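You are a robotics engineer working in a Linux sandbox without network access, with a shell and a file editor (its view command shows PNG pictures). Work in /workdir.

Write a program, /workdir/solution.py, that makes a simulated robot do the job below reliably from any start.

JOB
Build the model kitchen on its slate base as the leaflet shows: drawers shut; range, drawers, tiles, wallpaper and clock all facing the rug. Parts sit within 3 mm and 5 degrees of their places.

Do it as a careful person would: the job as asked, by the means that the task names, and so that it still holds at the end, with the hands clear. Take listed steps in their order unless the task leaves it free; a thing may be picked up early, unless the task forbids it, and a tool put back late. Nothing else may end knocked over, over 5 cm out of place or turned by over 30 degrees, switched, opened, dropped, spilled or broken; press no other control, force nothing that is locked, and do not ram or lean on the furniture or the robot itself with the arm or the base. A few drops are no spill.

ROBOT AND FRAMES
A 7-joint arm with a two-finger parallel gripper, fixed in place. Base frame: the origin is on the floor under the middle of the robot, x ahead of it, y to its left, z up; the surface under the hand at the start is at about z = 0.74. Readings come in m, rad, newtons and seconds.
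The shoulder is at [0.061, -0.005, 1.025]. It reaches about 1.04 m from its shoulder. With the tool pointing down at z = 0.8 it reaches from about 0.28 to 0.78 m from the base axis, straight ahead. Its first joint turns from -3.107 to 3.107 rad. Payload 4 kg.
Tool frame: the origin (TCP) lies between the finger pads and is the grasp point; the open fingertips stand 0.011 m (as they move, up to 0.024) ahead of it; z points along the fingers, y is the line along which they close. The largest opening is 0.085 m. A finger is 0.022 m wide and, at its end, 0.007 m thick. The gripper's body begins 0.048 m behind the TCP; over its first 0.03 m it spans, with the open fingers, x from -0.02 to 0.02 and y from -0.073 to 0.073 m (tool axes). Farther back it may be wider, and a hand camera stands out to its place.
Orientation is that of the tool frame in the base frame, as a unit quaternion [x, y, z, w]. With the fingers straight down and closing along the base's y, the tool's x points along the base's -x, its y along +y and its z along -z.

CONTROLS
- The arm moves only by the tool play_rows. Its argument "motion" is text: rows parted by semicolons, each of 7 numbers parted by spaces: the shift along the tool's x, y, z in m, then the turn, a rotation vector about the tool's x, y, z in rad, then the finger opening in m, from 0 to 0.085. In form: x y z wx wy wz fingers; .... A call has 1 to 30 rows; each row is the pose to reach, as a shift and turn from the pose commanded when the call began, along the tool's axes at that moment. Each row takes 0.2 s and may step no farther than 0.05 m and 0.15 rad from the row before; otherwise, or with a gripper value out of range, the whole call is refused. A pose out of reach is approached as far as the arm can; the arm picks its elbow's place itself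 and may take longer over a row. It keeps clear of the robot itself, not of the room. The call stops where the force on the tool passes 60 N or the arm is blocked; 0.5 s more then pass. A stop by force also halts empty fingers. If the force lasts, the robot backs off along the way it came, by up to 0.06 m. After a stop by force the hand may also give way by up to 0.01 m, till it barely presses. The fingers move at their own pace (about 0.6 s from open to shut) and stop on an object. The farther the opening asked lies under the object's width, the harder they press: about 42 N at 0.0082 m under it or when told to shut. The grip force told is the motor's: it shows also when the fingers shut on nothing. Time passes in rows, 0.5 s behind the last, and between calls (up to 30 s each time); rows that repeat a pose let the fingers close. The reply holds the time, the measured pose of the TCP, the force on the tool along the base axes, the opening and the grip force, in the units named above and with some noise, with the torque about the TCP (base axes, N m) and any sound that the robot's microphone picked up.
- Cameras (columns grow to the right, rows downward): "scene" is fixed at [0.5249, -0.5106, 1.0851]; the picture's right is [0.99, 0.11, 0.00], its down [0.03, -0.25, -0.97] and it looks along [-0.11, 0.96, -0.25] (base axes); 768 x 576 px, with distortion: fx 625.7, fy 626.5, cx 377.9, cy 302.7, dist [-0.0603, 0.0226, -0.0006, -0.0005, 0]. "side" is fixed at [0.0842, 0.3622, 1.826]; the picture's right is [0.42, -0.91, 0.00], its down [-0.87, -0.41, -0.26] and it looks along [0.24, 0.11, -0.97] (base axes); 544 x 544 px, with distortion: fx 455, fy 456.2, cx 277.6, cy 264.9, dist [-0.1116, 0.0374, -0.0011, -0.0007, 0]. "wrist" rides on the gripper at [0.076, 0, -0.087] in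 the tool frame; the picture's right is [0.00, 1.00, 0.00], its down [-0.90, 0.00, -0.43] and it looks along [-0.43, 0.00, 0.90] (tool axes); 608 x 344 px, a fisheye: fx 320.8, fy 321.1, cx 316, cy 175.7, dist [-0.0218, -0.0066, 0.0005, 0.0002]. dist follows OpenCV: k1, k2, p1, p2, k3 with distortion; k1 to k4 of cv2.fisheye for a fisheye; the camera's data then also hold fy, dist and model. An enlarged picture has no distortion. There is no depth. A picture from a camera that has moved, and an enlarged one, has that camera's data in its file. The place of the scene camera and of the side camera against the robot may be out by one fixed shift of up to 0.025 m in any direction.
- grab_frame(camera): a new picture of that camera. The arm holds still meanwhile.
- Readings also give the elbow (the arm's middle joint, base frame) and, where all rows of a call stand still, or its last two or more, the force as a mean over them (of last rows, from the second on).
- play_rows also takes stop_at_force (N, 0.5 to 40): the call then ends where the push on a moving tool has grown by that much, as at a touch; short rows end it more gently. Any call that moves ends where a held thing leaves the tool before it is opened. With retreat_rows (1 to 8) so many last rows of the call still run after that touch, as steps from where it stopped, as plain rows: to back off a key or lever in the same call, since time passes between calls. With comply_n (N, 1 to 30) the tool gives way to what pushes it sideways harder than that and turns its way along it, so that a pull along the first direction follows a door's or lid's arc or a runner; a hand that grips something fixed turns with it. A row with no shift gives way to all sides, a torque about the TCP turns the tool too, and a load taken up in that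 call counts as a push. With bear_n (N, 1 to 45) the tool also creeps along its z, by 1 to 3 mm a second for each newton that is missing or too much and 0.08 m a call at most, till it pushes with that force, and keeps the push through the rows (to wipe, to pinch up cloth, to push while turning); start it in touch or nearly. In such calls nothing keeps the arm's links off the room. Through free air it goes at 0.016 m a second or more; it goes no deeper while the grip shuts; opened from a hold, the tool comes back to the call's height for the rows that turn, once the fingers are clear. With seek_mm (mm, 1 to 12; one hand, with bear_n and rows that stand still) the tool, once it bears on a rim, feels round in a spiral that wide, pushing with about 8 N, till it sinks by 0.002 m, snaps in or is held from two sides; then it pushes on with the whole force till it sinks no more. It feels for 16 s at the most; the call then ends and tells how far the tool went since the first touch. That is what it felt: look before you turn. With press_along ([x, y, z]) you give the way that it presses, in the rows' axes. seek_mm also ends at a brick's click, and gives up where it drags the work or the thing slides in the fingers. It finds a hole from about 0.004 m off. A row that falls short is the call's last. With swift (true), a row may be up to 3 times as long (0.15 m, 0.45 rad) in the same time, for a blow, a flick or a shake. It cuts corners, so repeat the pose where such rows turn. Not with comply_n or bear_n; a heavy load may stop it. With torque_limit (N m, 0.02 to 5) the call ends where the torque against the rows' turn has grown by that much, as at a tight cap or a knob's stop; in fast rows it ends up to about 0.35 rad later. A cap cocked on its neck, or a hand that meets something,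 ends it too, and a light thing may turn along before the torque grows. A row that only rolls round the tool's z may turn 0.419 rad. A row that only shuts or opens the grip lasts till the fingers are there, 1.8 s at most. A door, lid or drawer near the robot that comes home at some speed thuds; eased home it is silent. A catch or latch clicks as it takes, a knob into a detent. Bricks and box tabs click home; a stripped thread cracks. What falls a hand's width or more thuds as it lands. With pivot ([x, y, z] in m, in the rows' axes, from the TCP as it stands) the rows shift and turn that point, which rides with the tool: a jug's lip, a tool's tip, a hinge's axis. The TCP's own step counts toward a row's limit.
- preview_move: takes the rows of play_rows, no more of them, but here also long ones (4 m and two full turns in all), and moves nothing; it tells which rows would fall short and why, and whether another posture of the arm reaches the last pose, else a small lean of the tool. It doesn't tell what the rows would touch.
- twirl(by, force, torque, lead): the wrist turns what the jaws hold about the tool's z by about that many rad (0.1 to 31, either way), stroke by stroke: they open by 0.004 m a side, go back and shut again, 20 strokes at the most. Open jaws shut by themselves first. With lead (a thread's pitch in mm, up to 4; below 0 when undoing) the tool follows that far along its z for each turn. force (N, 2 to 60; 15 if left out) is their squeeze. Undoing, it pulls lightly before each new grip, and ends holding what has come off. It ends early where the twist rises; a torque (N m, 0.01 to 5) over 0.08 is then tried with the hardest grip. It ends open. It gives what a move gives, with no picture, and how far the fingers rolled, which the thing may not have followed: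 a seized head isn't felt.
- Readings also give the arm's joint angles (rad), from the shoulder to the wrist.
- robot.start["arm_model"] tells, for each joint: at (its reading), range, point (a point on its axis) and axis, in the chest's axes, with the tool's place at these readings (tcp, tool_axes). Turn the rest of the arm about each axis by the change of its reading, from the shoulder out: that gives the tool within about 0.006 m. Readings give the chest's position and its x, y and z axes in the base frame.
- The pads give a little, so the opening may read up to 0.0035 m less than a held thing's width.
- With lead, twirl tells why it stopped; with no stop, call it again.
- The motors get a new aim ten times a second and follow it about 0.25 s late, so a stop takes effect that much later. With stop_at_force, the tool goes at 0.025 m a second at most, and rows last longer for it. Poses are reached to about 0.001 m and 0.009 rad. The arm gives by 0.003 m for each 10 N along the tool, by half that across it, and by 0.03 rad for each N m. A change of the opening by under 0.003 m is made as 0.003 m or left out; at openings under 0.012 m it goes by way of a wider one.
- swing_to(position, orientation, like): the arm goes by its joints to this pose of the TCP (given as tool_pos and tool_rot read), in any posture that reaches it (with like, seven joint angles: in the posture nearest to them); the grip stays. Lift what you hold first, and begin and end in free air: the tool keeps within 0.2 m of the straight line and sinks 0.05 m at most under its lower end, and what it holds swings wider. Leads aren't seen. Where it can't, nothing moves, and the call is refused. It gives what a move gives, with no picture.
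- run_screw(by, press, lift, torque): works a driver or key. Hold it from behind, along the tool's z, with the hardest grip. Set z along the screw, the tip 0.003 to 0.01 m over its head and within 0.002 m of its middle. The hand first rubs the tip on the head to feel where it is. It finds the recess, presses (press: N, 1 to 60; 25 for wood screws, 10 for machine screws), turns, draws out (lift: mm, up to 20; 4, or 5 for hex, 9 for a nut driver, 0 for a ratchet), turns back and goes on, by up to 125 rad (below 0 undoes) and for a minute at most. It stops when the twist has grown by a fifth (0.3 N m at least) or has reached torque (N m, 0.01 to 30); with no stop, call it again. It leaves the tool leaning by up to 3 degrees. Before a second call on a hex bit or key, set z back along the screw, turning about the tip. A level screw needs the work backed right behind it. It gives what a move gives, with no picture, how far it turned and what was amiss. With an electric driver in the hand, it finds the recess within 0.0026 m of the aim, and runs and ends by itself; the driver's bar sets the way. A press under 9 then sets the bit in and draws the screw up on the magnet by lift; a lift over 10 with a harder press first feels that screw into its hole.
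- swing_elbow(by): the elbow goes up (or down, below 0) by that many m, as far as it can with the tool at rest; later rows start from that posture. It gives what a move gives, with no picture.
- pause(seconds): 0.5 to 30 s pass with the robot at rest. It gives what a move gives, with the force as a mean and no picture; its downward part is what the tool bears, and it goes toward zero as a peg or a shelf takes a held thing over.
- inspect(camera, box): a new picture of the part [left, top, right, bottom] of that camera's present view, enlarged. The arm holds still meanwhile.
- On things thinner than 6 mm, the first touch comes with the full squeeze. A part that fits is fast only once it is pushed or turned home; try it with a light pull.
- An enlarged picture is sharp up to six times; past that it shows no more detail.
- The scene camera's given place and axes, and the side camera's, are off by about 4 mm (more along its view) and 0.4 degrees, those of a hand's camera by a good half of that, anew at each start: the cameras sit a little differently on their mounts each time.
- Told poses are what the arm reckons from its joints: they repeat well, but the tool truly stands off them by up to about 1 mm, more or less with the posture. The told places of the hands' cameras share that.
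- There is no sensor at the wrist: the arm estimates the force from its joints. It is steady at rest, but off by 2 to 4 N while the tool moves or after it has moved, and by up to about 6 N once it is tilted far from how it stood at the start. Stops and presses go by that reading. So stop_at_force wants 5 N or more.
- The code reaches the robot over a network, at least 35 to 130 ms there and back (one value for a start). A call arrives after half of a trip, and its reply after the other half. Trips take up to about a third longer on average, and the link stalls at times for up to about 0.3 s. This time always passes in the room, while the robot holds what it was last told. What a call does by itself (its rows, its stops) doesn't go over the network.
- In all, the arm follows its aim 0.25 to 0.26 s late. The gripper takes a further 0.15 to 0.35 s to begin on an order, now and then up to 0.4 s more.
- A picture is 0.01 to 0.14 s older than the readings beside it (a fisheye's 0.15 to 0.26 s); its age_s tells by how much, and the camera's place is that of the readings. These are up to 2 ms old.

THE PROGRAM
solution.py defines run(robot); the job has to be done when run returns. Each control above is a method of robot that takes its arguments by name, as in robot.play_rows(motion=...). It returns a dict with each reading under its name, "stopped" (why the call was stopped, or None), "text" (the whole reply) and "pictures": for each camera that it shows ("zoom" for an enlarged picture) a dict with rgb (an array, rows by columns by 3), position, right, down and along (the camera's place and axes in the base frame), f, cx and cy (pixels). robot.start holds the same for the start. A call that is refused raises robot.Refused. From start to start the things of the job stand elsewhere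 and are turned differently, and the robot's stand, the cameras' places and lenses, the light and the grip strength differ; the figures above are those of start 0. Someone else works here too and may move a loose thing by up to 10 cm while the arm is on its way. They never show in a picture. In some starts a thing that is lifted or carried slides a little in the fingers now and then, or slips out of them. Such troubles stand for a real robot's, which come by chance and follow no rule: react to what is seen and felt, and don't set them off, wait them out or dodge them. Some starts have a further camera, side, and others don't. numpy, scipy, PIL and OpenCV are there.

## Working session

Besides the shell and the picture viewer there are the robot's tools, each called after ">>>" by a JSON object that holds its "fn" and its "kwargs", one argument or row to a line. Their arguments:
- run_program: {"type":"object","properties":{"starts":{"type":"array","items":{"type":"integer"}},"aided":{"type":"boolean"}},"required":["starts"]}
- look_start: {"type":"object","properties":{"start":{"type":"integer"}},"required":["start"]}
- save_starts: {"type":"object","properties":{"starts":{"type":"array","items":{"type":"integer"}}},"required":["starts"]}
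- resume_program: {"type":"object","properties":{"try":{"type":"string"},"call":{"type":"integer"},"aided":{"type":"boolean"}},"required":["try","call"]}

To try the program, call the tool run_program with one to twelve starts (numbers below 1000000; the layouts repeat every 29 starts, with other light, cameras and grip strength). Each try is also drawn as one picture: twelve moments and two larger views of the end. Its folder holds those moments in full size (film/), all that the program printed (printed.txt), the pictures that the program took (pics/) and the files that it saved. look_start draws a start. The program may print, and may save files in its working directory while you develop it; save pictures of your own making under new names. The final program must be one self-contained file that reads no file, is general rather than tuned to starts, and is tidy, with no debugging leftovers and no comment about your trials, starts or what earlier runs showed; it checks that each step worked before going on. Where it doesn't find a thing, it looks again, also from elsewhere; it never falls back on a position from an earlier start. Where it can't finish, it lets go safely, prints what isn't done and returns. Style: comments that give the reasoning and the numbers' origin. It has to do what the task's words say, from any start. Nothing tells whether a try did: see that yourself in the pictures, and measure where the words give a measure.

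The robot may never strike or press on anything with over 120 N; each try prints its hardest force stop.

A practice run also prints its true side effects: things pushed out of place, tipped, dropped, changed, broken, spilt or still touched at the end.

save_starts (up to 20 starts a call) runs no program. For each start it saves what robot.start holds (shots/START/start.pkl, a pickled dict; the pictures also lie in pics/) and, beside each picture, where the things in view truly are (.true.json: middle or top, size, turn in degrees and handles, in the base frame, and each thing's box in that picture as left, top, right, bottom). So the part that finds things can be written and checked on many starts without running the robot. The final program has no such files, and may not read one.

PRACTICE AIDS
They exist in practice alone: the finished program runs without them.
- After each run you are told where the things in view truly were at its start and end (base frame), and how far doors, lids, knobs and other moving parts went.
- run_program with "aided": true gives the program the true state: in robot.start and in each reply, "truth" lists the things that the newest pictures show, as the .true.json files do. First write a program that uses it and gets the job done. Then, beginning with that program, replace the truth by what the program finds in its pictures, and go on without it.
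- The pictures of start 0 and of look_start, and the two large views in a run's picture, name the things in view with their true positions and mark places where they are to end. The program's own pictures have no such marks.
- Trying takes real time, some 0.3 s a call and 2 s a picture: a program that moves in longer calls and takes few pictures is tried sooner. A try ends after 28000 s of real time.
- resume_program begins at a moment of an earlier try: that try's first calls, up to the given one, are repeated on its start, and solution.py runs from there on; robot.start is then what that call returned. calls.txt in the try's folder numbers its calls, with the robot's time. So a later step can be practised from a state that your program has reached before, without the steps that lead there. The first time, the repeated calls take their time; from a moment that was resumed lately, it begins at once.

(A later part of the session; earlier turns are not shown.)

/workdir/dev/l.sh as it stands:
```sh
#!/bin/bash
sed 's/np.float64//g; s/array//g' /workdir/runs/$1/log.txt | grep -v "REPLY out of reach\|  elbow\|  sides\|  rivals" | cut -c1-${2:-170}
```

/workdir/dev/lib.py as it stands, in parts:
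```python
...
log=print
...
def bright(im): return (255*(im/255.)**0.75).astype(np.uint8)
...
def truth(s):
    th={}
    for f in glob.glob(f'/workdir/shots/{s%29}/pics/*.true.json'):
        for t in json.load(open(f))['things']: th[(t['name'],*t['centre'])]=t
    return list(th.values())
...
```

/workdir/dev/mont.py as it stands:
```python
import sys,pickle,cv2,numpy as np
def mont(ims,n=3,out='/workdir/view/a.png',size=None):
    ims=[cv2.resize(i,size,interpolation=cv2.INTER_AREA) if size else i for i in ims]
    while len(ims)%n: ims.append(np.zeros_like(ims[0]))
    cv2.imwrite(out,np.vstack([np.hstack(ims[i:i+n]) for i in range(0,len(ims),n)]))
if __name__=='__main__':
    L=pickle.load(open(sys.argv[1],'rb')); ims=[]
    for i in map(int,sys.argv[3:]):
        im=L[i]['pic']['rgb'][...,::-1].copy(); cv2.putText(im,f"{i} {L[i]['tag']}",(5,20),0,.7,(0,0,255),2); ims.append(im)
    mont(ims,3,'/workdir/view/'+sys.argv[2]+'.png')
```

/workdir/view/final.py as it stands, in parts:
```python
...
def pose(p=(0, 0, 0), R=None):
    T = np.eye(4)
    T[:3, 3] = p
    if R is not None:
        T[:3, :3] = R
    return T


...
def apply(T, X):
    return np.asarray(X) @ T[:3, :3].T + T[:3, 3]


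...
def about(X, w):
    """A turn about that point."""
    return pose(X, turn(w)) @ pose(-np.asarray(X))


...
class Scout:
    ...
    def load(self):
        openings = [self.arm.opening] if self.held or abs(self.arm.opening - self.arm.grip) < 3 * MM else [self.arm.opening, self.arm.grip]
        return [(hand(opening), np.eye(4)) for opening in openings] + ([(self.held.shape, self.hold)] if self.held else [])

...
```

```bash
cd /workdir; dev/l.sh 046_start7 300 | grep -v "stops so far" | grep -B8 -A4 "near the robot's body); the commanded pose is now the measured one \[" | cut -c1-250 | head -60; grep -l "near the robot" runs/*/log.txt; grep -h -A1 "short.*near the robot" runs/*/log.txt | grep STOP | cut -c1-170; ls runs/046_start7 runs/046_start7/film | head -50
```

```text
[1]   REPLY stopped in row 2 the arm was blocked (arm near the robot's body); the commanded pose is now the measured one
[1]   short stopped in row 2: the arm was blocked (arm near the robot's body); the commanded pose is now the measured one [0.02 0.  ] [-0.8 -1.2  1.5]
[52] calibrated 7 [-1.38  0.25  7.6 ] [ 0.05 -0.02  0.31] [289.74 402.93 762.  ] -45.09362325677566
[119] full rack [((0.63), ([-280.45,  122.62])), ((0.37), ([-302.34,  164.66])), ((0.32), ([101.72, 202.73])), ((0.3), ([116.04, 206.08])), ((0.29), ([-456.73,   64.93])), ((0.26), ([-551.94,   90.85]))]
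[119] leaflet [((0.64), ([ 99.79, 201.98])), ((0.4), ([-345.08, -188.32])), ((0.39), ([-339.95, -188.41])), ((0.38), ([-100.39,  201.9 ])), ((0.32), ([34.88, 77.37])), ((0.29), ([-95.22, 199.65]))]
[163] calibrated 18 [-0.98  0.28  7.64] [ 0.05 -0.07  0.24] [289.78 402.96 762.  ] -45.0412869709016
--
[1123]   fit#180 worktop 0.90 223 [-1.27 -0.96  0.  ] -0.1 
[1124]   low way (46, (0.0))
[1126]   REPLY stopped in row 7 the held thing left the tool; the commanded pose is now the measured one
[1126]   short stopped in row 7: the held thing left the tool; the commanded pose is now the measured one [0.02 0.04] [-0.2 -1.8  0.4]
[1127] STOP [1.583, 0.833, -0.075, 1.492, 0.075, 0.819, 0.222] [ 1.6   0.83  0.    1.49 -0.    0.82  0.27] [1.6  0.54 0.78 0.   0.   0.27] ((0.016033914672550928), (0.04006145758809071))
[1127] TROUBLE the arm stopped (stopped in row 7: the held thing left the tool; the commanded pose is now the measured one)
[1128] DROPPED worktop at [-281.35  -90.58    4.4 ]
[1147]   REPLY stopped in row 7 the arm was blocked (arm near the robot's body); the commanded pose is now the measured one
[1147]   short stopped in row 7: the arm was blocked (arm near the robot's body); the commanded pose is now the measured one [0.02 0.07] [-0.1  0.1 -0.3]
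[1148] STOP [1.667, 0.593, 0.03, 1.517, -0.073, 0.848, 1.497] [ 1.7   0.54  0.    1.63 -0.    0.72  1.42] [ 1.71  0.55  0.91  0.   -0.25  1.41] ((0.020296663142637925), (0.0748073387632495))
[1148] look skipped: the arm stopped (stopped in row 7: the arm was blocked (arm near the robot's body); the commanded pose is now the measured one)
[1150]   swing refused
[1152]   swing refused
--
[1496]   held#261 0.85
[1497]   model#262 0.84 7289 [0.   0.11 0.  ] -0.0
[1500]   feel [0. 0. 0.] [ 0.31  0.24 -0.14] [-1.58 -0.96  1.94]
[1505]   fit#264 hotplate lid 0.87 255 [-0.26 -0.08  0.  ] -0.0 
[1505] BUILT 13 hotplate lid [-0.11 -0.38  0.  ] -0.1
[1505] CHECKPOINT 13 1184
[1505] === 14 tile panel
[1510]   REPLY stopped in row 8 the arm was blocked (arm near the robot's body); the commanded pose is now the measured one
[1510]   short stopped in row 8: the arm was blocked (arm near the robot's body); the commanded pose is now the measured one [0.02 0.06] [-2.   0.5 -0.2]
[1511] STOP [1.686, 0.56, -0.141, 1.388, 0.675, 1.04, 0.672] [1.83 0.58 0.   1.37 0.65 1.03 0.68] [ 1.57  0.61  1.01 -0.47 -0.38  1.24] ((0.023446475484949658), (0.05911344145803429))
[1511] look skipped: the arm stopped (stopped in row 8: the arm was blocked (arm near the robot's body); the commanded pose is now the measured one)
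[1512]   swing refused
[1514]   swing refused
[1515]   swing refused
[1516]   swing refused
[1516] TROUBLE the arm cannot unfold
[1519] === 14 tile panel
[1521]   REPLY stopped in row 5 the arm was blocked (arm near the robot's body); the commanded pose is now the measured one
[1521]   short stopped in row 5: the arm was blocked (arm near the robot's body); the commanded pose is now the measured one [0.02 0.11] [-1.6 -0.4 -0.9]
[1522] STOP [1.531, 0.339, -0.298, 1.531, 0.511, 1.058, -0.258] [ 1.82  0.37  0.    1.58  0.55  0.97 -0.31] [ 1.57  0.54  1.04 -0.37 -0.39  0.2 ] ((0.024117303715006085), (0.11326071711273393))
[1522] look skipped: the arm stopped (stopped in row 5: the arm was blocked (arm near the robot's body); the commanded pose is now the measured one)
[1523]   swing refused
[1524]   swing refused
--
[2204]   fit#366 drawer 0.74 553 [ 0.83 -0.08  0.  ] -0.0 
[2204]   audit 4 drawe 0.90 517 [ 0.17 -0.25  0.18] [-1.35  0.35  0.49] best 0.74 [0.24 0.2  0.  ] [-0.    0.    0.32]
[2204]   fit#366 drawer 0.73 539 [1.51 0.45 0.  ] -0.6 
[2204]   audit 3 drawe 0.81 546 [ 0.28 -0.76  0.48] [-0.94  0.39  0.66] best 0.73 [ 0.5  -0.19  0.  ] [0.   0.   0.32]
[2204]   fit#366 drawer 0.86 306 [ 0.68 -0.09  0.  ] 0.0 
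[2204]   audit 2 drawe 0.86 304 [ 0.52 -0.14  0.2 ] [-0.52  0.29  0.49] best 0.86 [0.74 0.05 0.  ] [0.   0.   0.42]
[2204] === 19 wallpaper wall
[2241]   REPLY stopped in row 5 the arm was blocked (arm near the robot's body); the commanded pose is now the measured one
[2241]   short stopped in row 5: the arm was blocked (arm near the robot's body); the commanded pose is now the measured one [0.02 1.21] [-1.4  0.3  0.5]
[2242] STOP [1.735, 0.56, 0.04, 1.26, 0.545, 1.065, -0.239] [ 1.65  0.48  0.    1.38  0.52  0.94 -1.4 ] [ 1.45  0.62  1.05 -0.34 -0.46 -0.96] ((0.021700842202993405), (1.2050839030298428))
[2242] look skipped: the arm stopped (stopped in row 5: the arm was blocked (arm near the robot's body); the commanded pose is now the measured one)
[2254]   fit#368 rack 0.85 1993 [-0.27 -0.97 -0.  ] 0.5 
[2254]   fit#368 wallpaper wall 0.94 1575 [1.16 1.26 0.03] -0.2 lean 3.64
--
[2360]   ease 4 [-0.36  0.94 -0.05] [ 0.01 -0.25  0.09] [-1.61 -1.72 -1.57]
runs/041_start7/log.txt
runs/046_start7/log.txt
runs/046_start7:
calls.txt
cp_0.pkl
cp_1.pkl
cp_10.pkl
cp_11.pkl
cp_12.pkl
cp_13.pkl
cp_14.pkl
cp_15.pkl
cp_16.pkl
cp_17.pkl
cp_18.pkl
cp_19.pkl
cp_2.pkl
cp_3.pkl
cp_4.pkl
cp_5.pkl
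cp_6.pkl
cp_7.pkl
cp_8.pkl
cp_9.pkl
cp_stock.pkl
film
film.png
log.pkl
log.txt
my_mant.png
my_tile.png
my_tilea.png
my_tileb.png
my_tilec.png
my_wall.png
my_walla.png
my_wallb.png
my_wallc.png
pics
printed.txt
solution.py

runs/046_start7/film:
00_0s.png
01_51s.png
02_126s.png
03_213s.png
04_413s.png
05_649s.png
06_894s.png
07_1101s.png
08_1504s.png
```

```bash
cd /workdir; python3 - <<'E'
import pickle,numpy as np,glob
np.set_printoptions(precision=3,suppress=True,linewidth=200)
for s in range(29):
    try: d=pickle.load(open(f'shots/{s}/start.pkl','rb'))
    except Exception as e: print(s,e); continue
    print(s,np.array(d['tool_pos']),np.array(d['joint angles']),{k:np.round(v['position'],2).tolist() for k,v in d['pictures'].items() if k!='wrist'})
E
grep -h -A1 "short.*near the robot" runs/041_start7/log.txt | cut -c1-200
```

```text
0 [0.482 0.251 1.023] [ 0.262  0.496 -0.452  1.332  0.215  1.363  2.431] {'scene': [0.52, -0.51, 1.09], 'side': [0.08, 0.36, 1.83]}
1 [0.427 0.171 1.028] [-0.056  0.319 -0.658  1.607  0.201  1.283  2.506] {'scene': [0.95, -0.51, 1.25], 'side': [0.8, 0.28, 1.8]}
2 [0.38  0.316 1.042] [ 0.742  0.349 -0.049  1.443  0.016  1.349  2.351] {'scene': [1.08, -0.77, 1.31], 'side': [0.26, 0.49, 2.23]}
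3 [0.429 0.334 0.989] [ 0.724  0.492 -0.014  1.395  0.007  1.255  2.402] {'scene': [-0.9, 0.65, 1.21], 'side': [0.2, 0.2, 1.83]}
4 [0.29  0.356 0.994] [ 0.988  0.325 -0.009  1.639  0.003  1.178  2.145] {'scene': [0.9, -0.37, 1.17], 'side': [0.4, 0.54, 1.79]}
5 [0.057 0.435 1.036] [ 1.562  0.312 -0.016  1.515  0.003  1.311  1.562] {'scene': [0.79, -0.83, 1.17], 'side': [0.36, 0.22, 1.84]}
6 [0.435 0.155 1.051] [-0.218  0.346 -0.846  1.545  0.264  1.367  2.492] {'scene': [-0.63, 0.46, 1.14], 'side': [-0.05, 0.37, 1.8]}
7 [-0.053  0.457  1.013] [ 1.646  0.428 -0.255  1.433  0.11   1.292  1.234] {'scene': [0.57, -0.42, 1.21], 'side': [0.29, 0.08, 1.77]}
8 [0.041 0.458 1.01 ] [ 1.588  0.387 -0.031  1.489  0.012  1.265  1.518] {'scene': [0.28, -0.43, 1.24], 'side': [0.24, 0.23, 1.8]}
9 [0.376 0.265 1.014] [ 0.527  0.291 -0.223  1.627  0.068  1.23   2.377] {'scene': [0.39, -0.45, 1.15], 'side': [0.4, 0.74, 1.82]}
10 [ 0.511 -0.055  1.054] [ 0.257  0.375  0.567  1.414 -0.201  1.41  -2.833] {'scene': [-0.06, -1.12, 1.28], 'side': [0.66, -0.03, 2.22]}
11 [0.458 0.045 1.079] [-0.737  0.682 -1.609  1.482  0.686  1.663  2.334] {'scene': [-0.83, 0.67, 1.44], 'side': [0.26, 0.15, 1.86]}
12 [0.245 0.393 1.07 ] [ 1.124  0.298 -0.003  1.426  0.     1.417  2.012] {'scene': [0.72, -0.81, 1.15], 'side': [-0.04, 0.2, 2.08]}
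13 [0.22  0.421 0.99 ] [ 1.211  0.384  0.009  1.562 -0.002  1.196  1.941] {'scene': [0.61, -0.46, 1.09], 'side': [0.11, 0.14, 2.14]}
14 [0.115 0.451 1.013] [ 1.421  0.377 -0.037  1.496  0.014  1.271  1.681] {'scene': [0.65, -0.41, 1.21], 'side': [0.34, 0.16, 1.81]}
15 [0.355 0.336 1.062] [ 0.827  0.33  -0.03   1.405  0.01   1.405  2.286] {'scene': [0.91, -0.47, 1.24], 'side': [0.47, 0.55, 1.8]}
16 [0.263 0.377 1.038] [ 1.049  0.3   -0.033  1.525  0.009  1.318  2.059] {'scene': [0.88, -0.26, 1.13], 'side': [0.22, 0.57, 1.83]}
17 [0.478 0.18  0.991] [-0.019  0.473 -0.644  1.527  0.293  1.237  2.47 ] {'scene': [-0.6, 0.53, 1.25], 'side': [0.0, 0.16, 2.12]}
18 [0.485 0.246 1.014] [ 0.248  0.501 -0.452  1.351  0.216  1.337  2.438] {'scene': [-0.59, 0.54, 1.06], 'side': [0.14, 0.26, 1.8]}
19 [0.471 0.271 1.035] [ 0.403  0.471 -0.291  1.299  0.133  1.389  2.452] {'scene': [0.62, -0.68, 1.4], 'side': [0.05, 0.34, 1.79]}
20 [0.091 0.451 1.055] [ 1.466  0.346 -0.052  1.405  0.019  1.389  1.623] {'scene': [-0.5, 0.5, 1.13], 'side': [0.46, 0.09, 1.76]}
21 [0.138 0.439 1.06 ] [ 1.335  0.332 -0.079  1.412  0.024  1.4    1.726] {'scene': [0.22, -0.6, 1.16], 'side': [0.16, 0.29, 1.84]}
22 [-0.01   0.46   1.024] [ 1.663  0.396 -0.084  1.435  0.033  1.312  1.393] {'scene': [-0.5, 0.88, 1.15], 'side': [0.19, 0.24, 1.81]}
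23 [0.423 0.01  1.086] [ 2.108 -0.625  1.375  1.621  0.616  1.644  2.417] {'scene': [-0.33, 0.4, 1.14], 'side': [0.54, 0.18, 1.79]}
24 [0.429 0.339 0.995] [ 0.66   0.501 -0.131  1.365  0.065  1.278  2.349] {'scene': [0.54, -0.84, 1.36], 'side': [0.68, 0.26, 2.15]}
25 [0.082 0.453 1.051] [ 1.511  0.347 -0.012  1.414  0.003  1.375  1.614] {'scene': [-0.43, 0.5, 1.17], 'side': [0.22, 0.13, 2.11]}
26 [0.438 0.139 1.079] [-0.403  0.414 -1.126  1.477  0.372  1.485  2.421] {'scene': [0.39, -0.45, 1.18], 'side': [0.47, 0.44, 1.81]}
27 [0.28  0.365 0.992] [ 1.005  0.33  -0.028  1.639  0.01   1.171  2.107] {'scene': [0.37, -0.73, 1.09], 'side': [0.21, -0.0, 1.77]}
28 [0.449 0.102 1.044] [-0.506  0.435 -1.119  1.571  0.393  1.384  2.491] {'scene': [-0.5, 0.7, 1.13], 'side': [0.25, 0.41, 1.82]}
[1]   short stopped in row 2: the arm was blocked (arm near the robot's body); the commanded pose is now the measured one [0.08 0.  ] [-0.9 -1.1  1.6]
[2]   REPLY stops so far 1
```

View /workdir/runs/046_start7/film.png

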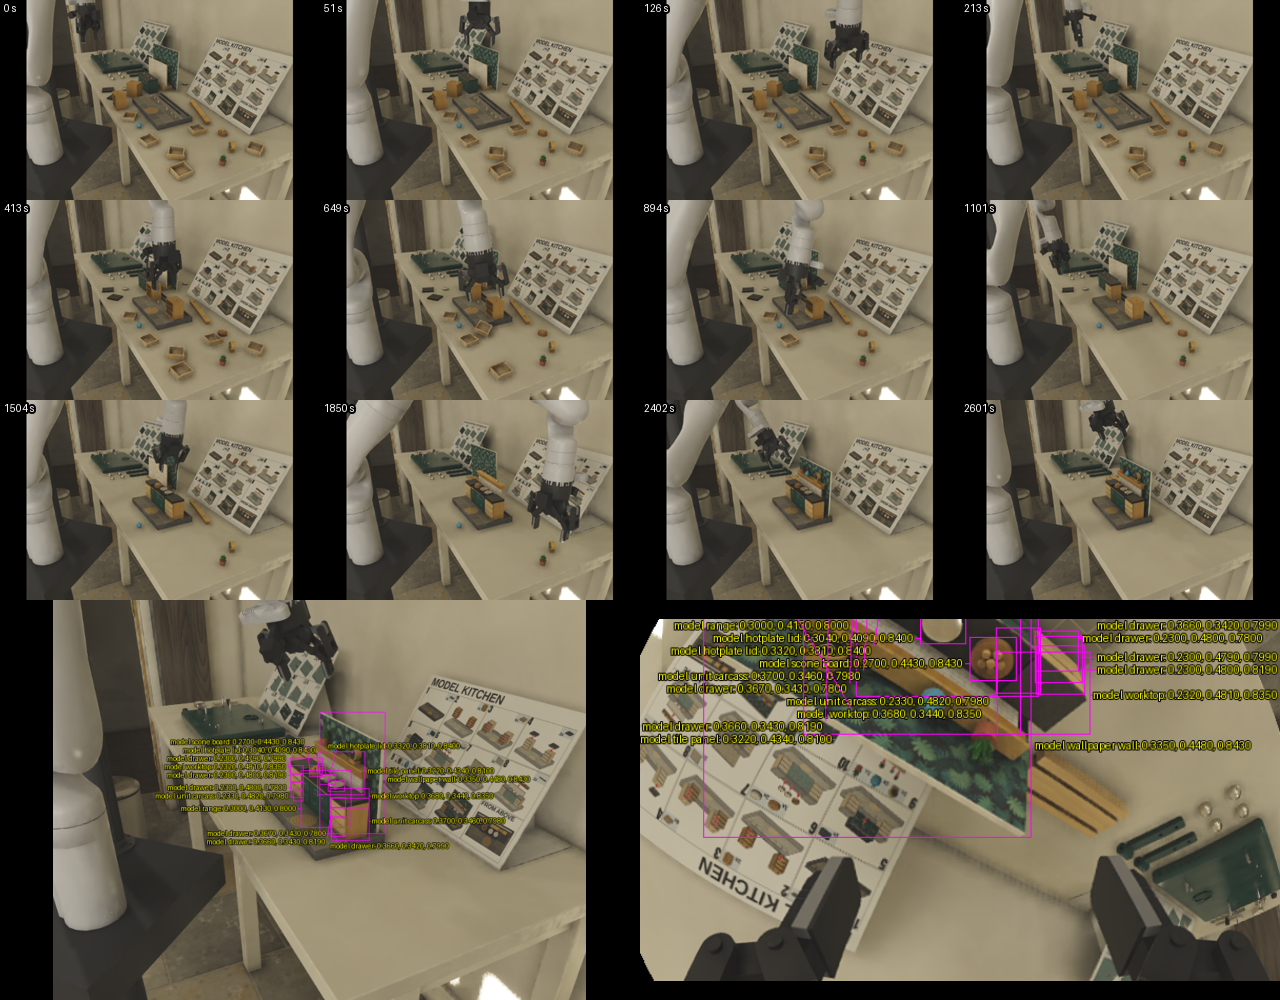

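```bash
cd /workdir; cat > dev/q1.py <<'E'
exec(open('/workdir/dev/lib.py').read())
d=pickle.load(open('shots/7/start.pkl','rb')); m=d['arm_model']
print(m.keys() if isinstance(m,dict) else m)
J=m['joints']
for j in J: print(j)
def fk(q):
    T=np.eye(4); P=[]
    for j,a in zip(J,q):
        P.append(apply(T,np.array(j['point']))); T=T@about(np.array(j['point']),np.array(j['axis'])*(a-j['at']))
    return np.array(P+[apply(T,np.array(m['tcp']))])+d['chest position']
np.set_printoptions(precision=3)
for q in ([1.646,0.428,-0.255,1.433,0.11,1.292,1.234],[1.667,0.593,0.03,1.517,-0.073,0.848,1.497],[1.686,0.56,-0.141,1.388,0.675,1.04,0.672],[1.531,0.339,-0.298,1.531,0.511,1.058,-0.258],[1.735,0.56,0.04,1.26,0.545,1.065,-0.239]):
    P=fk(q); print(P[3],P[5],P[7])
E
python3 dev/q1.py; ls shots/7/pics; grep -n "" runs/046_start7/calls.txt | sed -n '1,3p'; grep -c . runs/046_start7/printed.txt; head -c 1500 runs/046_start7/printed.txt
```

```text
dict_keys(['at', 'range', 'point', 'axis', 'slides', 'tcp', 'tool_axes'])
000_scene.json
000_scene.png
000_scene.true.json
000_side.json
000_side.png
000_side.true.json
000_wrist.json
000_wrist.png
000_wrist.true.json
1:1 1.0 s play_rows
2:2 2.0 s pause
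3:3 6.3 s swing_to
0Traceback (most recent call last):
  File "/workdir/dev/q1.py", line 4, in <module>
    J=m['joints']
      ~^^^^^^^^^^
KeyError: 'joints'
```

View /workdir/shots/7/pics/000_side.png

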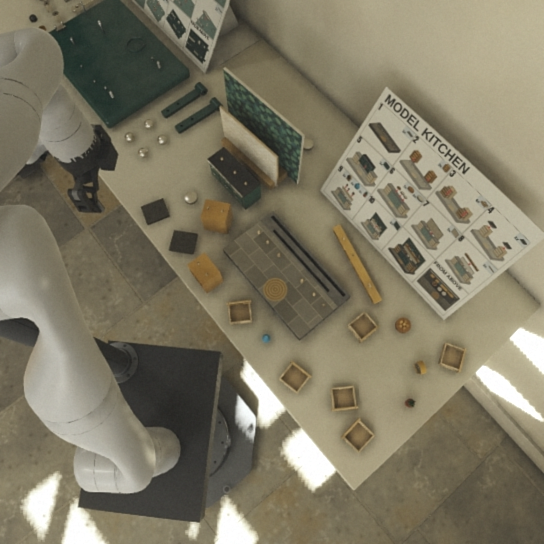

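```bash
cd /workdir; cat > dev/q1.py <<'E'
exec(open('/workdir/dev/lib.py').read())
d=pickle.load(open('shots/7/start.pkl','rb')); m=d['arm_model']
def fk(q):
    T=np.eye(4); P=[]
    for p,ax,at,a in zip(m['point'],m['axis'],m['at'],q):
        P.append(apply(T,np.array(p))); T=T@about(np.array(p),np.array(ax)*(a-at))
    return np.array(P+[apply(T,np.array(m['tcp']))])+d['chest position']
np.set_printoptions(precision=3)
for q in ([1.646,0.428,-0.255,1.433,0.11,1.292,1.234],[1.667,0.593,0.03,1.517,-0.073,0.848,1.497],[1.686,0.56,-0.141,1.388,0.675,1.04,0.672],[1.531,0.339,-0.298,1.531,0.511,1.058,-0.258],[1.735,0.56,0.04,1.26,0.545,1.065,-0.239]):
    P=fk(q); print(P[3],P[5],P[7])
ims=[]
for s in range(29):
    d=pickle.load(open(f'shots/{s}/start.pkl','rb')); p=d['pictures']['side']
    g=np.linspace(-0.4,0.4,240); X=np.stack([*np.meshgrid(g,g[::-1]),np.full((240,240),0.74)],-1)-p['position']
    Y=X@np.array([p['right'],p['down'],p['along']]).T
    u=cv2.projectPoints(Y.reshape(-1,3),np.zeros(3),np.zeros(3),np.array([[p['f'],0,p['cx']],[0,p.get('fy',p['f']),p['cy']],[0,0,1.]]),np.array(p.get('dist',[0]*5),float))[0].reshape(240,240,2)
    im=bright(cv2.remap(p['rgb'][...,::-1],u.astype(np.float32),None,cv2.INTER_LINEAR)).copy(); cv2.putText(im,str(s),(5,20),0,.6,(0,0,255),2); cv2.circle(im,(120,120),2,(0,0,255),-1); ims.append(im)
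mont(ims,6)
E
python3 dev/q1.py
```

```text
[0.053 0.173 1.408] [-0.054  0.457  1.323] [-0.054  0.457  1.014]
[0.043 0.235 1.374] [0.02  0.504 1.212] [0.004 0.56  0.908]
[0.04  0.222 1.382] [-0.043  0.503  1.268] [0.084 0.606 1.005]
[0.071 0.138 1.422] [-0.016  0.427  1.335] [0.067 0.529 1.055]
[0.029 0.222 1.381] [-0.015  0.523  1.304] [0.118 0.63  1.045]
```

View /workdir/view/a.png

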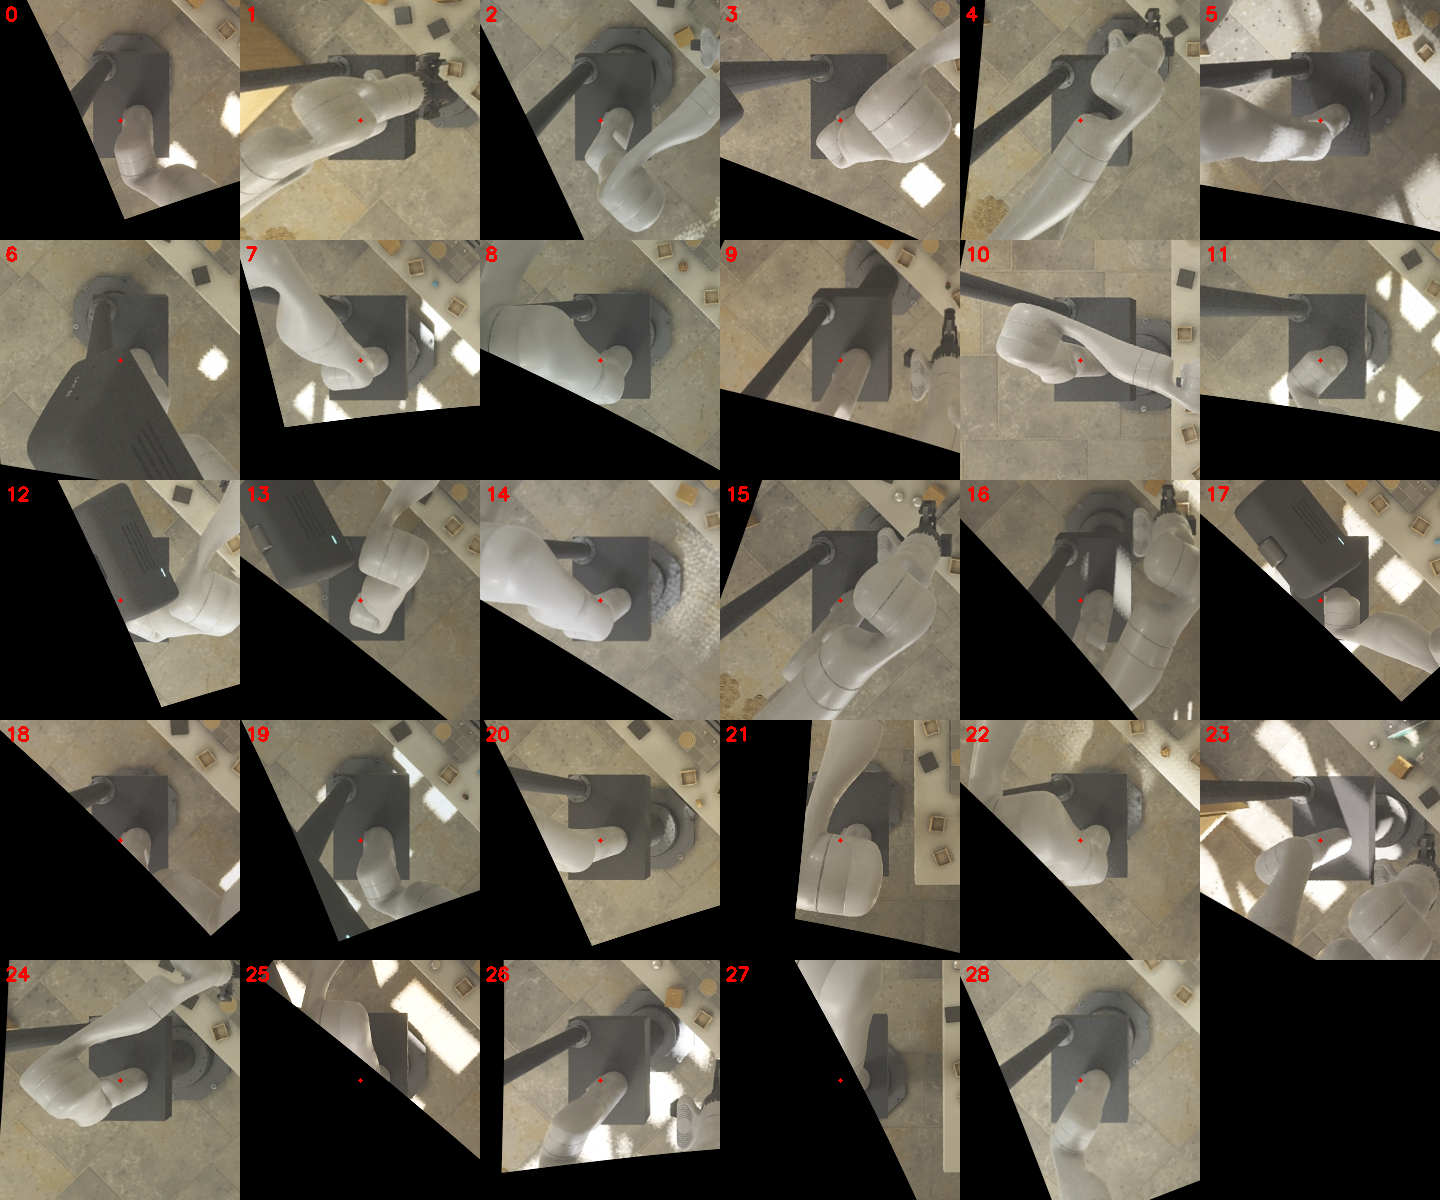

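```bash
cd /workdir; cat > dev/q1.py <<'E'
exec(open('/workdir/dev/lib.py').read())
for s in range(29):
    th=truth(s); b=[(round(np.arctan2(t['centre'][1],t['centre'][0]-0.06),2),round(np.hypot(t['centre'][1],t['centre'][0]-0.06),2),t['name'][6:]) for t in th]
    b.sort(); print(s,len(th),[(float(x),float(r),n) for x,r,n in (b[0],b[-2],b[-1])])
for d in sorted(glob.glob('runs/04[456]_*')):
    if not os.path.exists(d+'/log.pkl'): continue
    L=pickle.load(open(d+'/log.pkl','rb')); q=[]
    for l in L['pics']:
        p=l['pic']; T=pose(p["position"], np.array([p[k] for k in ("right", "down", "along")]).T)@inv(CAMERA)
        w=T[:3,3]-HAND*T[:3,2]-SHOULDER; q.append((round(float(np.arctan2(w[1],w[0])),2),l['tag']))
    print(d,sorted(q)[-5:])
E
python3 dev/q1.py; cat src/h_grasp.py | grep -n "def strain" -A14; sed -n 1,58p src/e_world.py | grep -n "def unwound" -A12
```

```text
0 16 [(0.2, 0.57, 'drawer'), (1.55, 0.62, 'hotplate lid'), (1.64, 0.65, 'hotplate lid')]
1 16 [(-0.06, 0.48, 'drawer'), (1.46, 0.49, 'hotplate lid'), (1.51, 0.41, 'unit carcass')]
2 16 [(0.01, 0.52, 'drawer'), (1.41, 0.65, 'hotplate lid'), (1.49, 0.58, 'hotplate lid')]
3 16 [(0.09, 0.49, 'drawer'), (1.52, 0.47, 'worktop'), (1.61, 0.63, 'unit carcass')]
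4 16 [(0.14, 0.71, 'drawer'), (1.34, 0.55, 'hotplate lid'), (1.39, 0.65, 'worktop')]
5 16 [(0.15, 0.59, 'drawer'), (1.51, 0.6, 'worktop'), (1.54, 0.52, 'hotplate lid')]
6 16 [(0.19, 0.44, 'drawer'), (1.55, 0.64, 'hotplate lid'), (1.63, 0.56, 'hotplate lid')]
7 16 [(0.16, 0.41, 'drawer'), (1.6, 0.58, 'hotplate lid'), (1.75, 0.54, 'worktop')]
8 16 [(0.34, 0.39, 'drawer'), (1.68, 0.57, 'worktop'), (1.68, 0.7, 'hotplate lid')]
9 16 [(0.25, 0.52, 'drawer'), (1.56, 0.73, 'worktop'), (1.8, 0.64, 'hotplate lid')]
10 16 [(-0.82, 0.5, 'drawer'), (0.82, 0.57, 'worktop'), (0.97, 0.54, 'unit carcass')]
11 16 [(0.05, 0.55, 'drawer'), (1.41, 0.68, 'hotplate lid'), (1.62, 0.6, 'range')]
12 16 [(0.03, 0.51, 'drawer'), (1.55, 0.5, 'hotplate lid'), (1.55, 0.62, 'hotplate lid')]
13 16 [(0.18, 0.48, 'drawer'), (1.56, 0.52, 'worktop'), (1.6, 0.66, 'unit carcass')]
14 16 [(0.19, 0.56, 'drawer'), (1.5, 0.73, 'worktop'), (1.55, 0.66, 'hotplate lid')]
15 16 [(-0.18, 0.6, 'drawer'), (1.28, 0.59, 'unit carcass'), (1.34, 0.44, 'worktop')]
16 16 [(0.24, 0.5, 'drawer'), (1.6, 0.61, 'worktop'), (1.68, 0.68, 'hotplate lid')]
17 16 [(0.33, 0.35, 'drawer'), (1.71, 0.72, 'hotplate lid'), (1.74, 0.55, 'worktop')]
18 16 [(0.22, 0.48, 'drawer'), (1.62, 0.49, 'hotplate lid'), (1.64, 0.65, 'worktop')]
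19 16 [(0.18, 0.38, 'drawer'), (1.66, 0.68, 'unit carcass'), (1.8, 0.63, 'worktop')]
20 16 [(0.11, 0.4, 'drawer'), (1.54, 0.43, 'hotplate lid'), (1.61, 0.58, 'worktop')]
21 16 [(-0.23, 0.29, 'drawer'), (1.1, 0.56, 'worktop'), (1.14, 0.68, 'hotplate lid')]
22 16 [(0.42, 0.55, 'drawer'), (1.66, 0.75, 'hotplate lid'), (1.74, 0.63, 'worktop')]
23 16 [(-0.18, 0.56, 'drawer'), (1.21, 0.34, 'hotplate lid'), (1.33, 0.49, 'worktop')]
24 16 [(-0.05, 0.51, 'drawer'), (1.51, 0.44, 'unit carcass'), (1.66, 0.49, 'hotplate lid')]
25 16 [(0.19, 0.62, 'drawer'), (1.37, 0.74, 'hotplate lid'), (1.49, 0.6, 'worktop')]
26 16 [(0.27, 0.65, 'drawer'), (1.35, 0.58, 'unit carcass'), (1.49, 0.54, 'worktop')]
27 16 [(-0.49, 0.53, 'drawer'), (0.94, 0.57, 'unit carcass'), (0.99, 0.67, 'hotplate lid')]
28 16 [(0.25, 0.52, 'drawer'), (1.58, 0.76, 'hotplate lid'), (1.65, 0.68, 'worktop')]
runs/044_start0 [(1.64, 'take'), (1.64, 'take'), (1.64, 'take'), (1.73, 'study'), (1.84, 'study')]
runs/044_start11 [(1.62, 'take'), (1.62, 'take'), (1.62, 'take'), (1.62, 'take'), (1.77, 'study')]
runs/044_start14 [(1.54, 'take'), (1.57, 'panel'), (1.6, 'study'), (1.63, 'study'), (1.66, 'study')]
runs/044_start8 [(1.91, 'study'), (1.91, 'study'), (1.91, 'study'), (1.91, 'study'), (1.92, 'study')]
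runs/045_start11 [(1.62, 'take'), (1.62, 'take'), (1.62, 'take'), (1.74, 'panel'), (1.77, 'study')]
runs/045_start13 [(1.94, 'recover'), (1.98, 'study'), (2.03, 'recover'), (2.08, 'study'), (2.27, 'recover')]
runs/045_start2 [(1.54, 'mantel'), (1.59, 'study'), (1.71, 'study'), (1.76, 'study'), (1.85, 'panel')]
runs/045_start3 [(1.61, 'take'), (1.61, 'take'), (1.64, 'study'), (1.67, 'study'), (2.09, 'study')]
runs/045_start6 [(1.73, 'study'), (1.77, 'study'), (1.81, 'recover'), (1.94, 'study'), (2.01, 'study')]
runs/045_start8 [(1.7, 'study'), (1.71, 'recover'), (1.78, 'recover'), (1.78, 'study'), (1.8, 'study')]
runs/046_start0 [(1.64, 'take'), (1.64, 'take'), (1.64, 'take'), (1.73, 'study'), (1.84, 'study')]
runs/046_start1 [(1.58, 'study'), (1.61, 'panel'), (1.74, 'recover'), (1.82, 'panel'), (2.04, 'recover')]
runs/046_start12 [(1.65, 'study'), (1.66, 'study'), (1.81, 'drag'), (1.84, 'drag'), (1.89, 'panel')]
runs/046_start4 [(1.36, 'study'), (1.36, 'study'), (1.39, 'study'), (1.54, 'drag'), (1.7, 'drag')]
runs/046_start5 [(1.8, 'recover'), (1.82, 'recover'), (1.84, 'panel'), (1.85, 'recover'), (2.02, 'recover')]
runs/046_start6 [(1.77, 'study'), (1.84, 'study'), (1.9, 'recover'), (1.94, 'recover'), (2.01, 'study')]
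runs/046_start7 [(1.93, 'survey'), (1.99, 'recover'), (2.01, 'recover'), (2.02, 'panel'), (2.23, 'study')]
runs/046_start9 [(1.85, 'drag'), (1.89, 'study'), (1.91, 'panel'), (1.95, 'study'), (1.96, 'study')]
60:def strain(T):
61-    """How near the arm is to its limits there; infinite beyond them."""
62-    q = joints(T)
63-    if q is None:
64-        return np.inf
65-    return 0.05 * abs(q[6]) + 0.5 * max(abs(q[6]) - 2.6, 0) + 0.5 * max(0.7 - q[3], 0) + max(0.5 - q[5], 0) + max(0.2 - q[1], 0)
66-
67-
68-class Plan(NamedTuple):
69-    cost: float
70-    grasp: Grasp
71-    source: np.ndarray  # the part's pose, turned to suit the grasp if it looks the same that way
72-    target: np.ndarray
73-    opening: float  # at the source
74-    release: float  # opening at the target
35:def unwound(T):
36-    """Polar numbers whose roll counts on as the wrist's last joint does."""
37-    c, q = polar(T), joints(T)
38-    return c if q is None else np.r_[c[:5], q[6] + wrap(c[5] - q[6])]
39-
40-
41-class World:
42-    def __init__(self):
43-        self.things = []
44-        self.fences = {}  # planes (inward normal, a point) beyond which the room is unknown
45-        self.table = None  # lines (outward normal, offset) within which there is table for sure
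46-        self.random = np.random.default_rng(0)
47-
```

```bash
cd /workdir; dev/l.sh 046_start7 150 | grep -v "stops so far" | awk '/^\[15[3-9][0-9]\]/,/BUILT 14/' | grep -v "REPLY\|short\|low way" | head -90
```

```text
[1546]   fit#266 rack 0.84 970 [0.29 0.86 0.  ] -0.0 
[1546]   fit#266 tile panel 0.88 1236 [ 0.53 -0.12  0.  ] 0.1 lean 0.04
[1546] plan tile panel 1 0.028
[1546]   nip 1 10.0 20.0
[1564]   fit#267 rack 0.93 358 [0.06 0.02 0.  ] -0.1 
[1564]   fit#267 tile panel 0.92 243 [-1.05  0.02 -0.  ] -0.1 lean 0.14
[1566]   fit#268 rack 0.87 739 [ 0.21 -0.1   0.  ] 0.0 
[1566]   fit#268 tile panel 0.84 498 [-0.14 -0.15  0.  ] 0.0 lean 0.02
[1575]   gripped 6.7 7.0623580652110265 5.7 [ 0.1  -1.47  0.78]
[1578]   panel#269 0.85 130 [-0.   -0.06  0.  ] [ 0.99 -0.08 -0.01] 6.4
[1578]   notch [-0.02  1.37 -0.04] [0.72 0.05 0.07] [-1.6  -0.48 -1.26]
[1581]   panel#270 0.78 124 [ 0.   -0.06  0.  ] [-1.53 -0.36 -0.07] 5.9
[1581]   notch [ 1.24 -2.73 -0.72] [-1.67 -0.23  0.02] [0.99 1.77 0.88]
[1583]   touched [ 0.12  0.22 -3.16] [-1.5  -0.74  2.78]
[1585]   touched [-0.35  0.08 -3.36] [-2.59 -0.47  3.12]
[1587]   touched [ 0.13 -0.51 -3.41] [-2.17 -0.73  4.03]
[1588]   touched [-0.19 -0.2  -3.47] [-2.   -1.38  4.92]
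[1593]   gripped 5.9 6.0 20.8 [-1.26 -0.49  2.19]
[1596]   panel#271 0.87 112 [ 0.    0.03 -0.  ] [-0.07 -2.01  0.04] 5.9
[1606]   panel#272 0.86 112 [ 0.   -0.02  0.  ] [ 0.06 -0.01 -0.04] 5.9
[1608]   fit#273 base 0.89 996 [-0.23  0.5   0.  ] -0.0 
[1611]   touched [-0.66  1.8   0.38] [-2.9   0.32  6.18]
[1613]   panel#274 0.85 109 [ 0.  0. -0.] [-0.06 -1.11 -0.04] 5.9
[1615]   fit#275 base 0.90 2032 [ 0.11 -0.    0.  ] 0.0 
[1618]   touched [-0.16  2.    2.38] [-2.45  0.09  8.37]
[1620]   panel#276 0.88 112 [ 0. -0. -0.] [ 0.07 -1.19  0.02] 5.9
[1622]   fit#277 base 0.86 3035 [-0.03 -0.08  0.  ] -0.0 
[1627]   touched [0.5  0.17 3.16] [-0.71 -1.58 -0.84]
[1628]   panel#278 0.89 115 [ 0. -0. -0.] [-0.03 -1.17 -0.  ] 5.9
[1630]   fit#279 base 0.86 3907 [-0.01 -0.02  0.  ] 0.0 
[1634]   touched [0.03 2.01 2.27] [-2.19  0.61  9.91]
[1636]   panel#280 0.91 118 [ 0.    0.01 -0.  ] [ 0.03 -0.99 -0.02] 5.9
[1638]   fit#281 base 0.87 4753 [0.01 0.01 0.  ] 0.0 
[1641]   touched [-1.28  2.16  2.55] [-4.1  -0.52  8.88]
[1643]   panel#282 0.93 120 [ 0.    0.02 -0.  ] [ 0.01 -0.97 -0.03] 5.9
[1645]   fit#283 base 0.88 5634 [-0.01  0.    0.  ] -0.0 
[1648]   touched [-0.61  2.31  2.02] [-3.3   0.96  8.17]
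[1650]   panel#284 0.95 123 [ 0.    0.03 -0.  ] [-0.03 -0.98 -0.02] 5.9
[1651] TROUBLE the tile panel keeps sliding in the fingers
[1653] === 14 tile panel
[1656]   panel#285 0.92 123 [ 0.    0.05 -0.  ] [-0.02 -0.08 -0.01] 5.9
[1657]   fit#286 base 0.87 936 [-0.09  0.04  0.  ] 0.0 
[1660]   touched [-1.68  2.72  2.22] [-3.02  0.    8.62]
[1662]   panel#287 0.96 125 [ 0.   -0.02 -0.  ] [-0.01 -0.96 -0.01] 5.9
[1664]   fit#288 base 0.83 1835 [-0.04 -0.21  0.  ] -0.0 
[1667]   touched [-0.92  1.31  1.66] [-2.53  0.48  7.49]
[1669]   panel#289 0.96 128 [ 0.   -0.01  0.  ] [ 0.04 -1.01 -0.04] 5.9
[1671]   fit#290 base 0.83 2759 [-0.01  0.04  0.  ] 0.0 
[1674]   touched [0.43 1.58 1.84] [-2.71 -1.33  8.13]
[1676]   panel#291 0.97 129 [-0.    0.01 -0.  ] [-0.07 -0.59  0.02] 5.9
[1676] REGRIP 2.4138494350856905 11.073326652269662
[1681]   gripped 5.9 6.0 21.1 [-1.69 -0.73  0.15]
[1683]   fit#292 base 0.76 3657 [0.03 0.03 0.  ] -0.0 
[1686]   touched [-0.16  0.08 -1.08] [-1.19 -2.11  6.48]
[1688]   panel#293 0.96 109 [ 0.    0.05 -0.  ] [-0.1  -0.6  -0.07] 5.9
[1692]   fit#294 base 0.80 4544 [-0.    0.06  0.  ] 0.0 
[1694]   panel#295 0.96 109 [ 0.   -0.01  0.  ] [ 0.14 -0.03 -0.02] 5.9
[1695]   corner [-2.71  0.57 19.36] [-0.02  1.58  0.37]
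[1697]   feel [ 0.  0. -0.] [-0.28 -0.46 -0.8 ] [-0.08 -2.08 -1.33]
[1699]   ease 4 [-1.04 -0.22  0.13] [-0.    0.03  0.37] [-1.61 -0.44 -1.72]
[1701]   ease 7 [-1.04  0.61 -0.03] [0.28 0.19 0.27] [-1.71 -0.4  -0.46]
[1703]   ease 9 [-0.34  0.55 -0.01] [0.27 0.04 0.12] [-0.48 -1.43 -1.46]
[1705]   ease 16 [ 0.06 -0.09 -0.83] [-0.08 -0.06  0.01] [-0.19 -2.32  0.14]
[1722]   slotted#299 0.80 1437 [ 0.64 -0.06 -0.66] [0.1  0.   0.07]
[1722] BUILT 14 tile panel [ 0.64 -0.06 -0.66] 0.1
```

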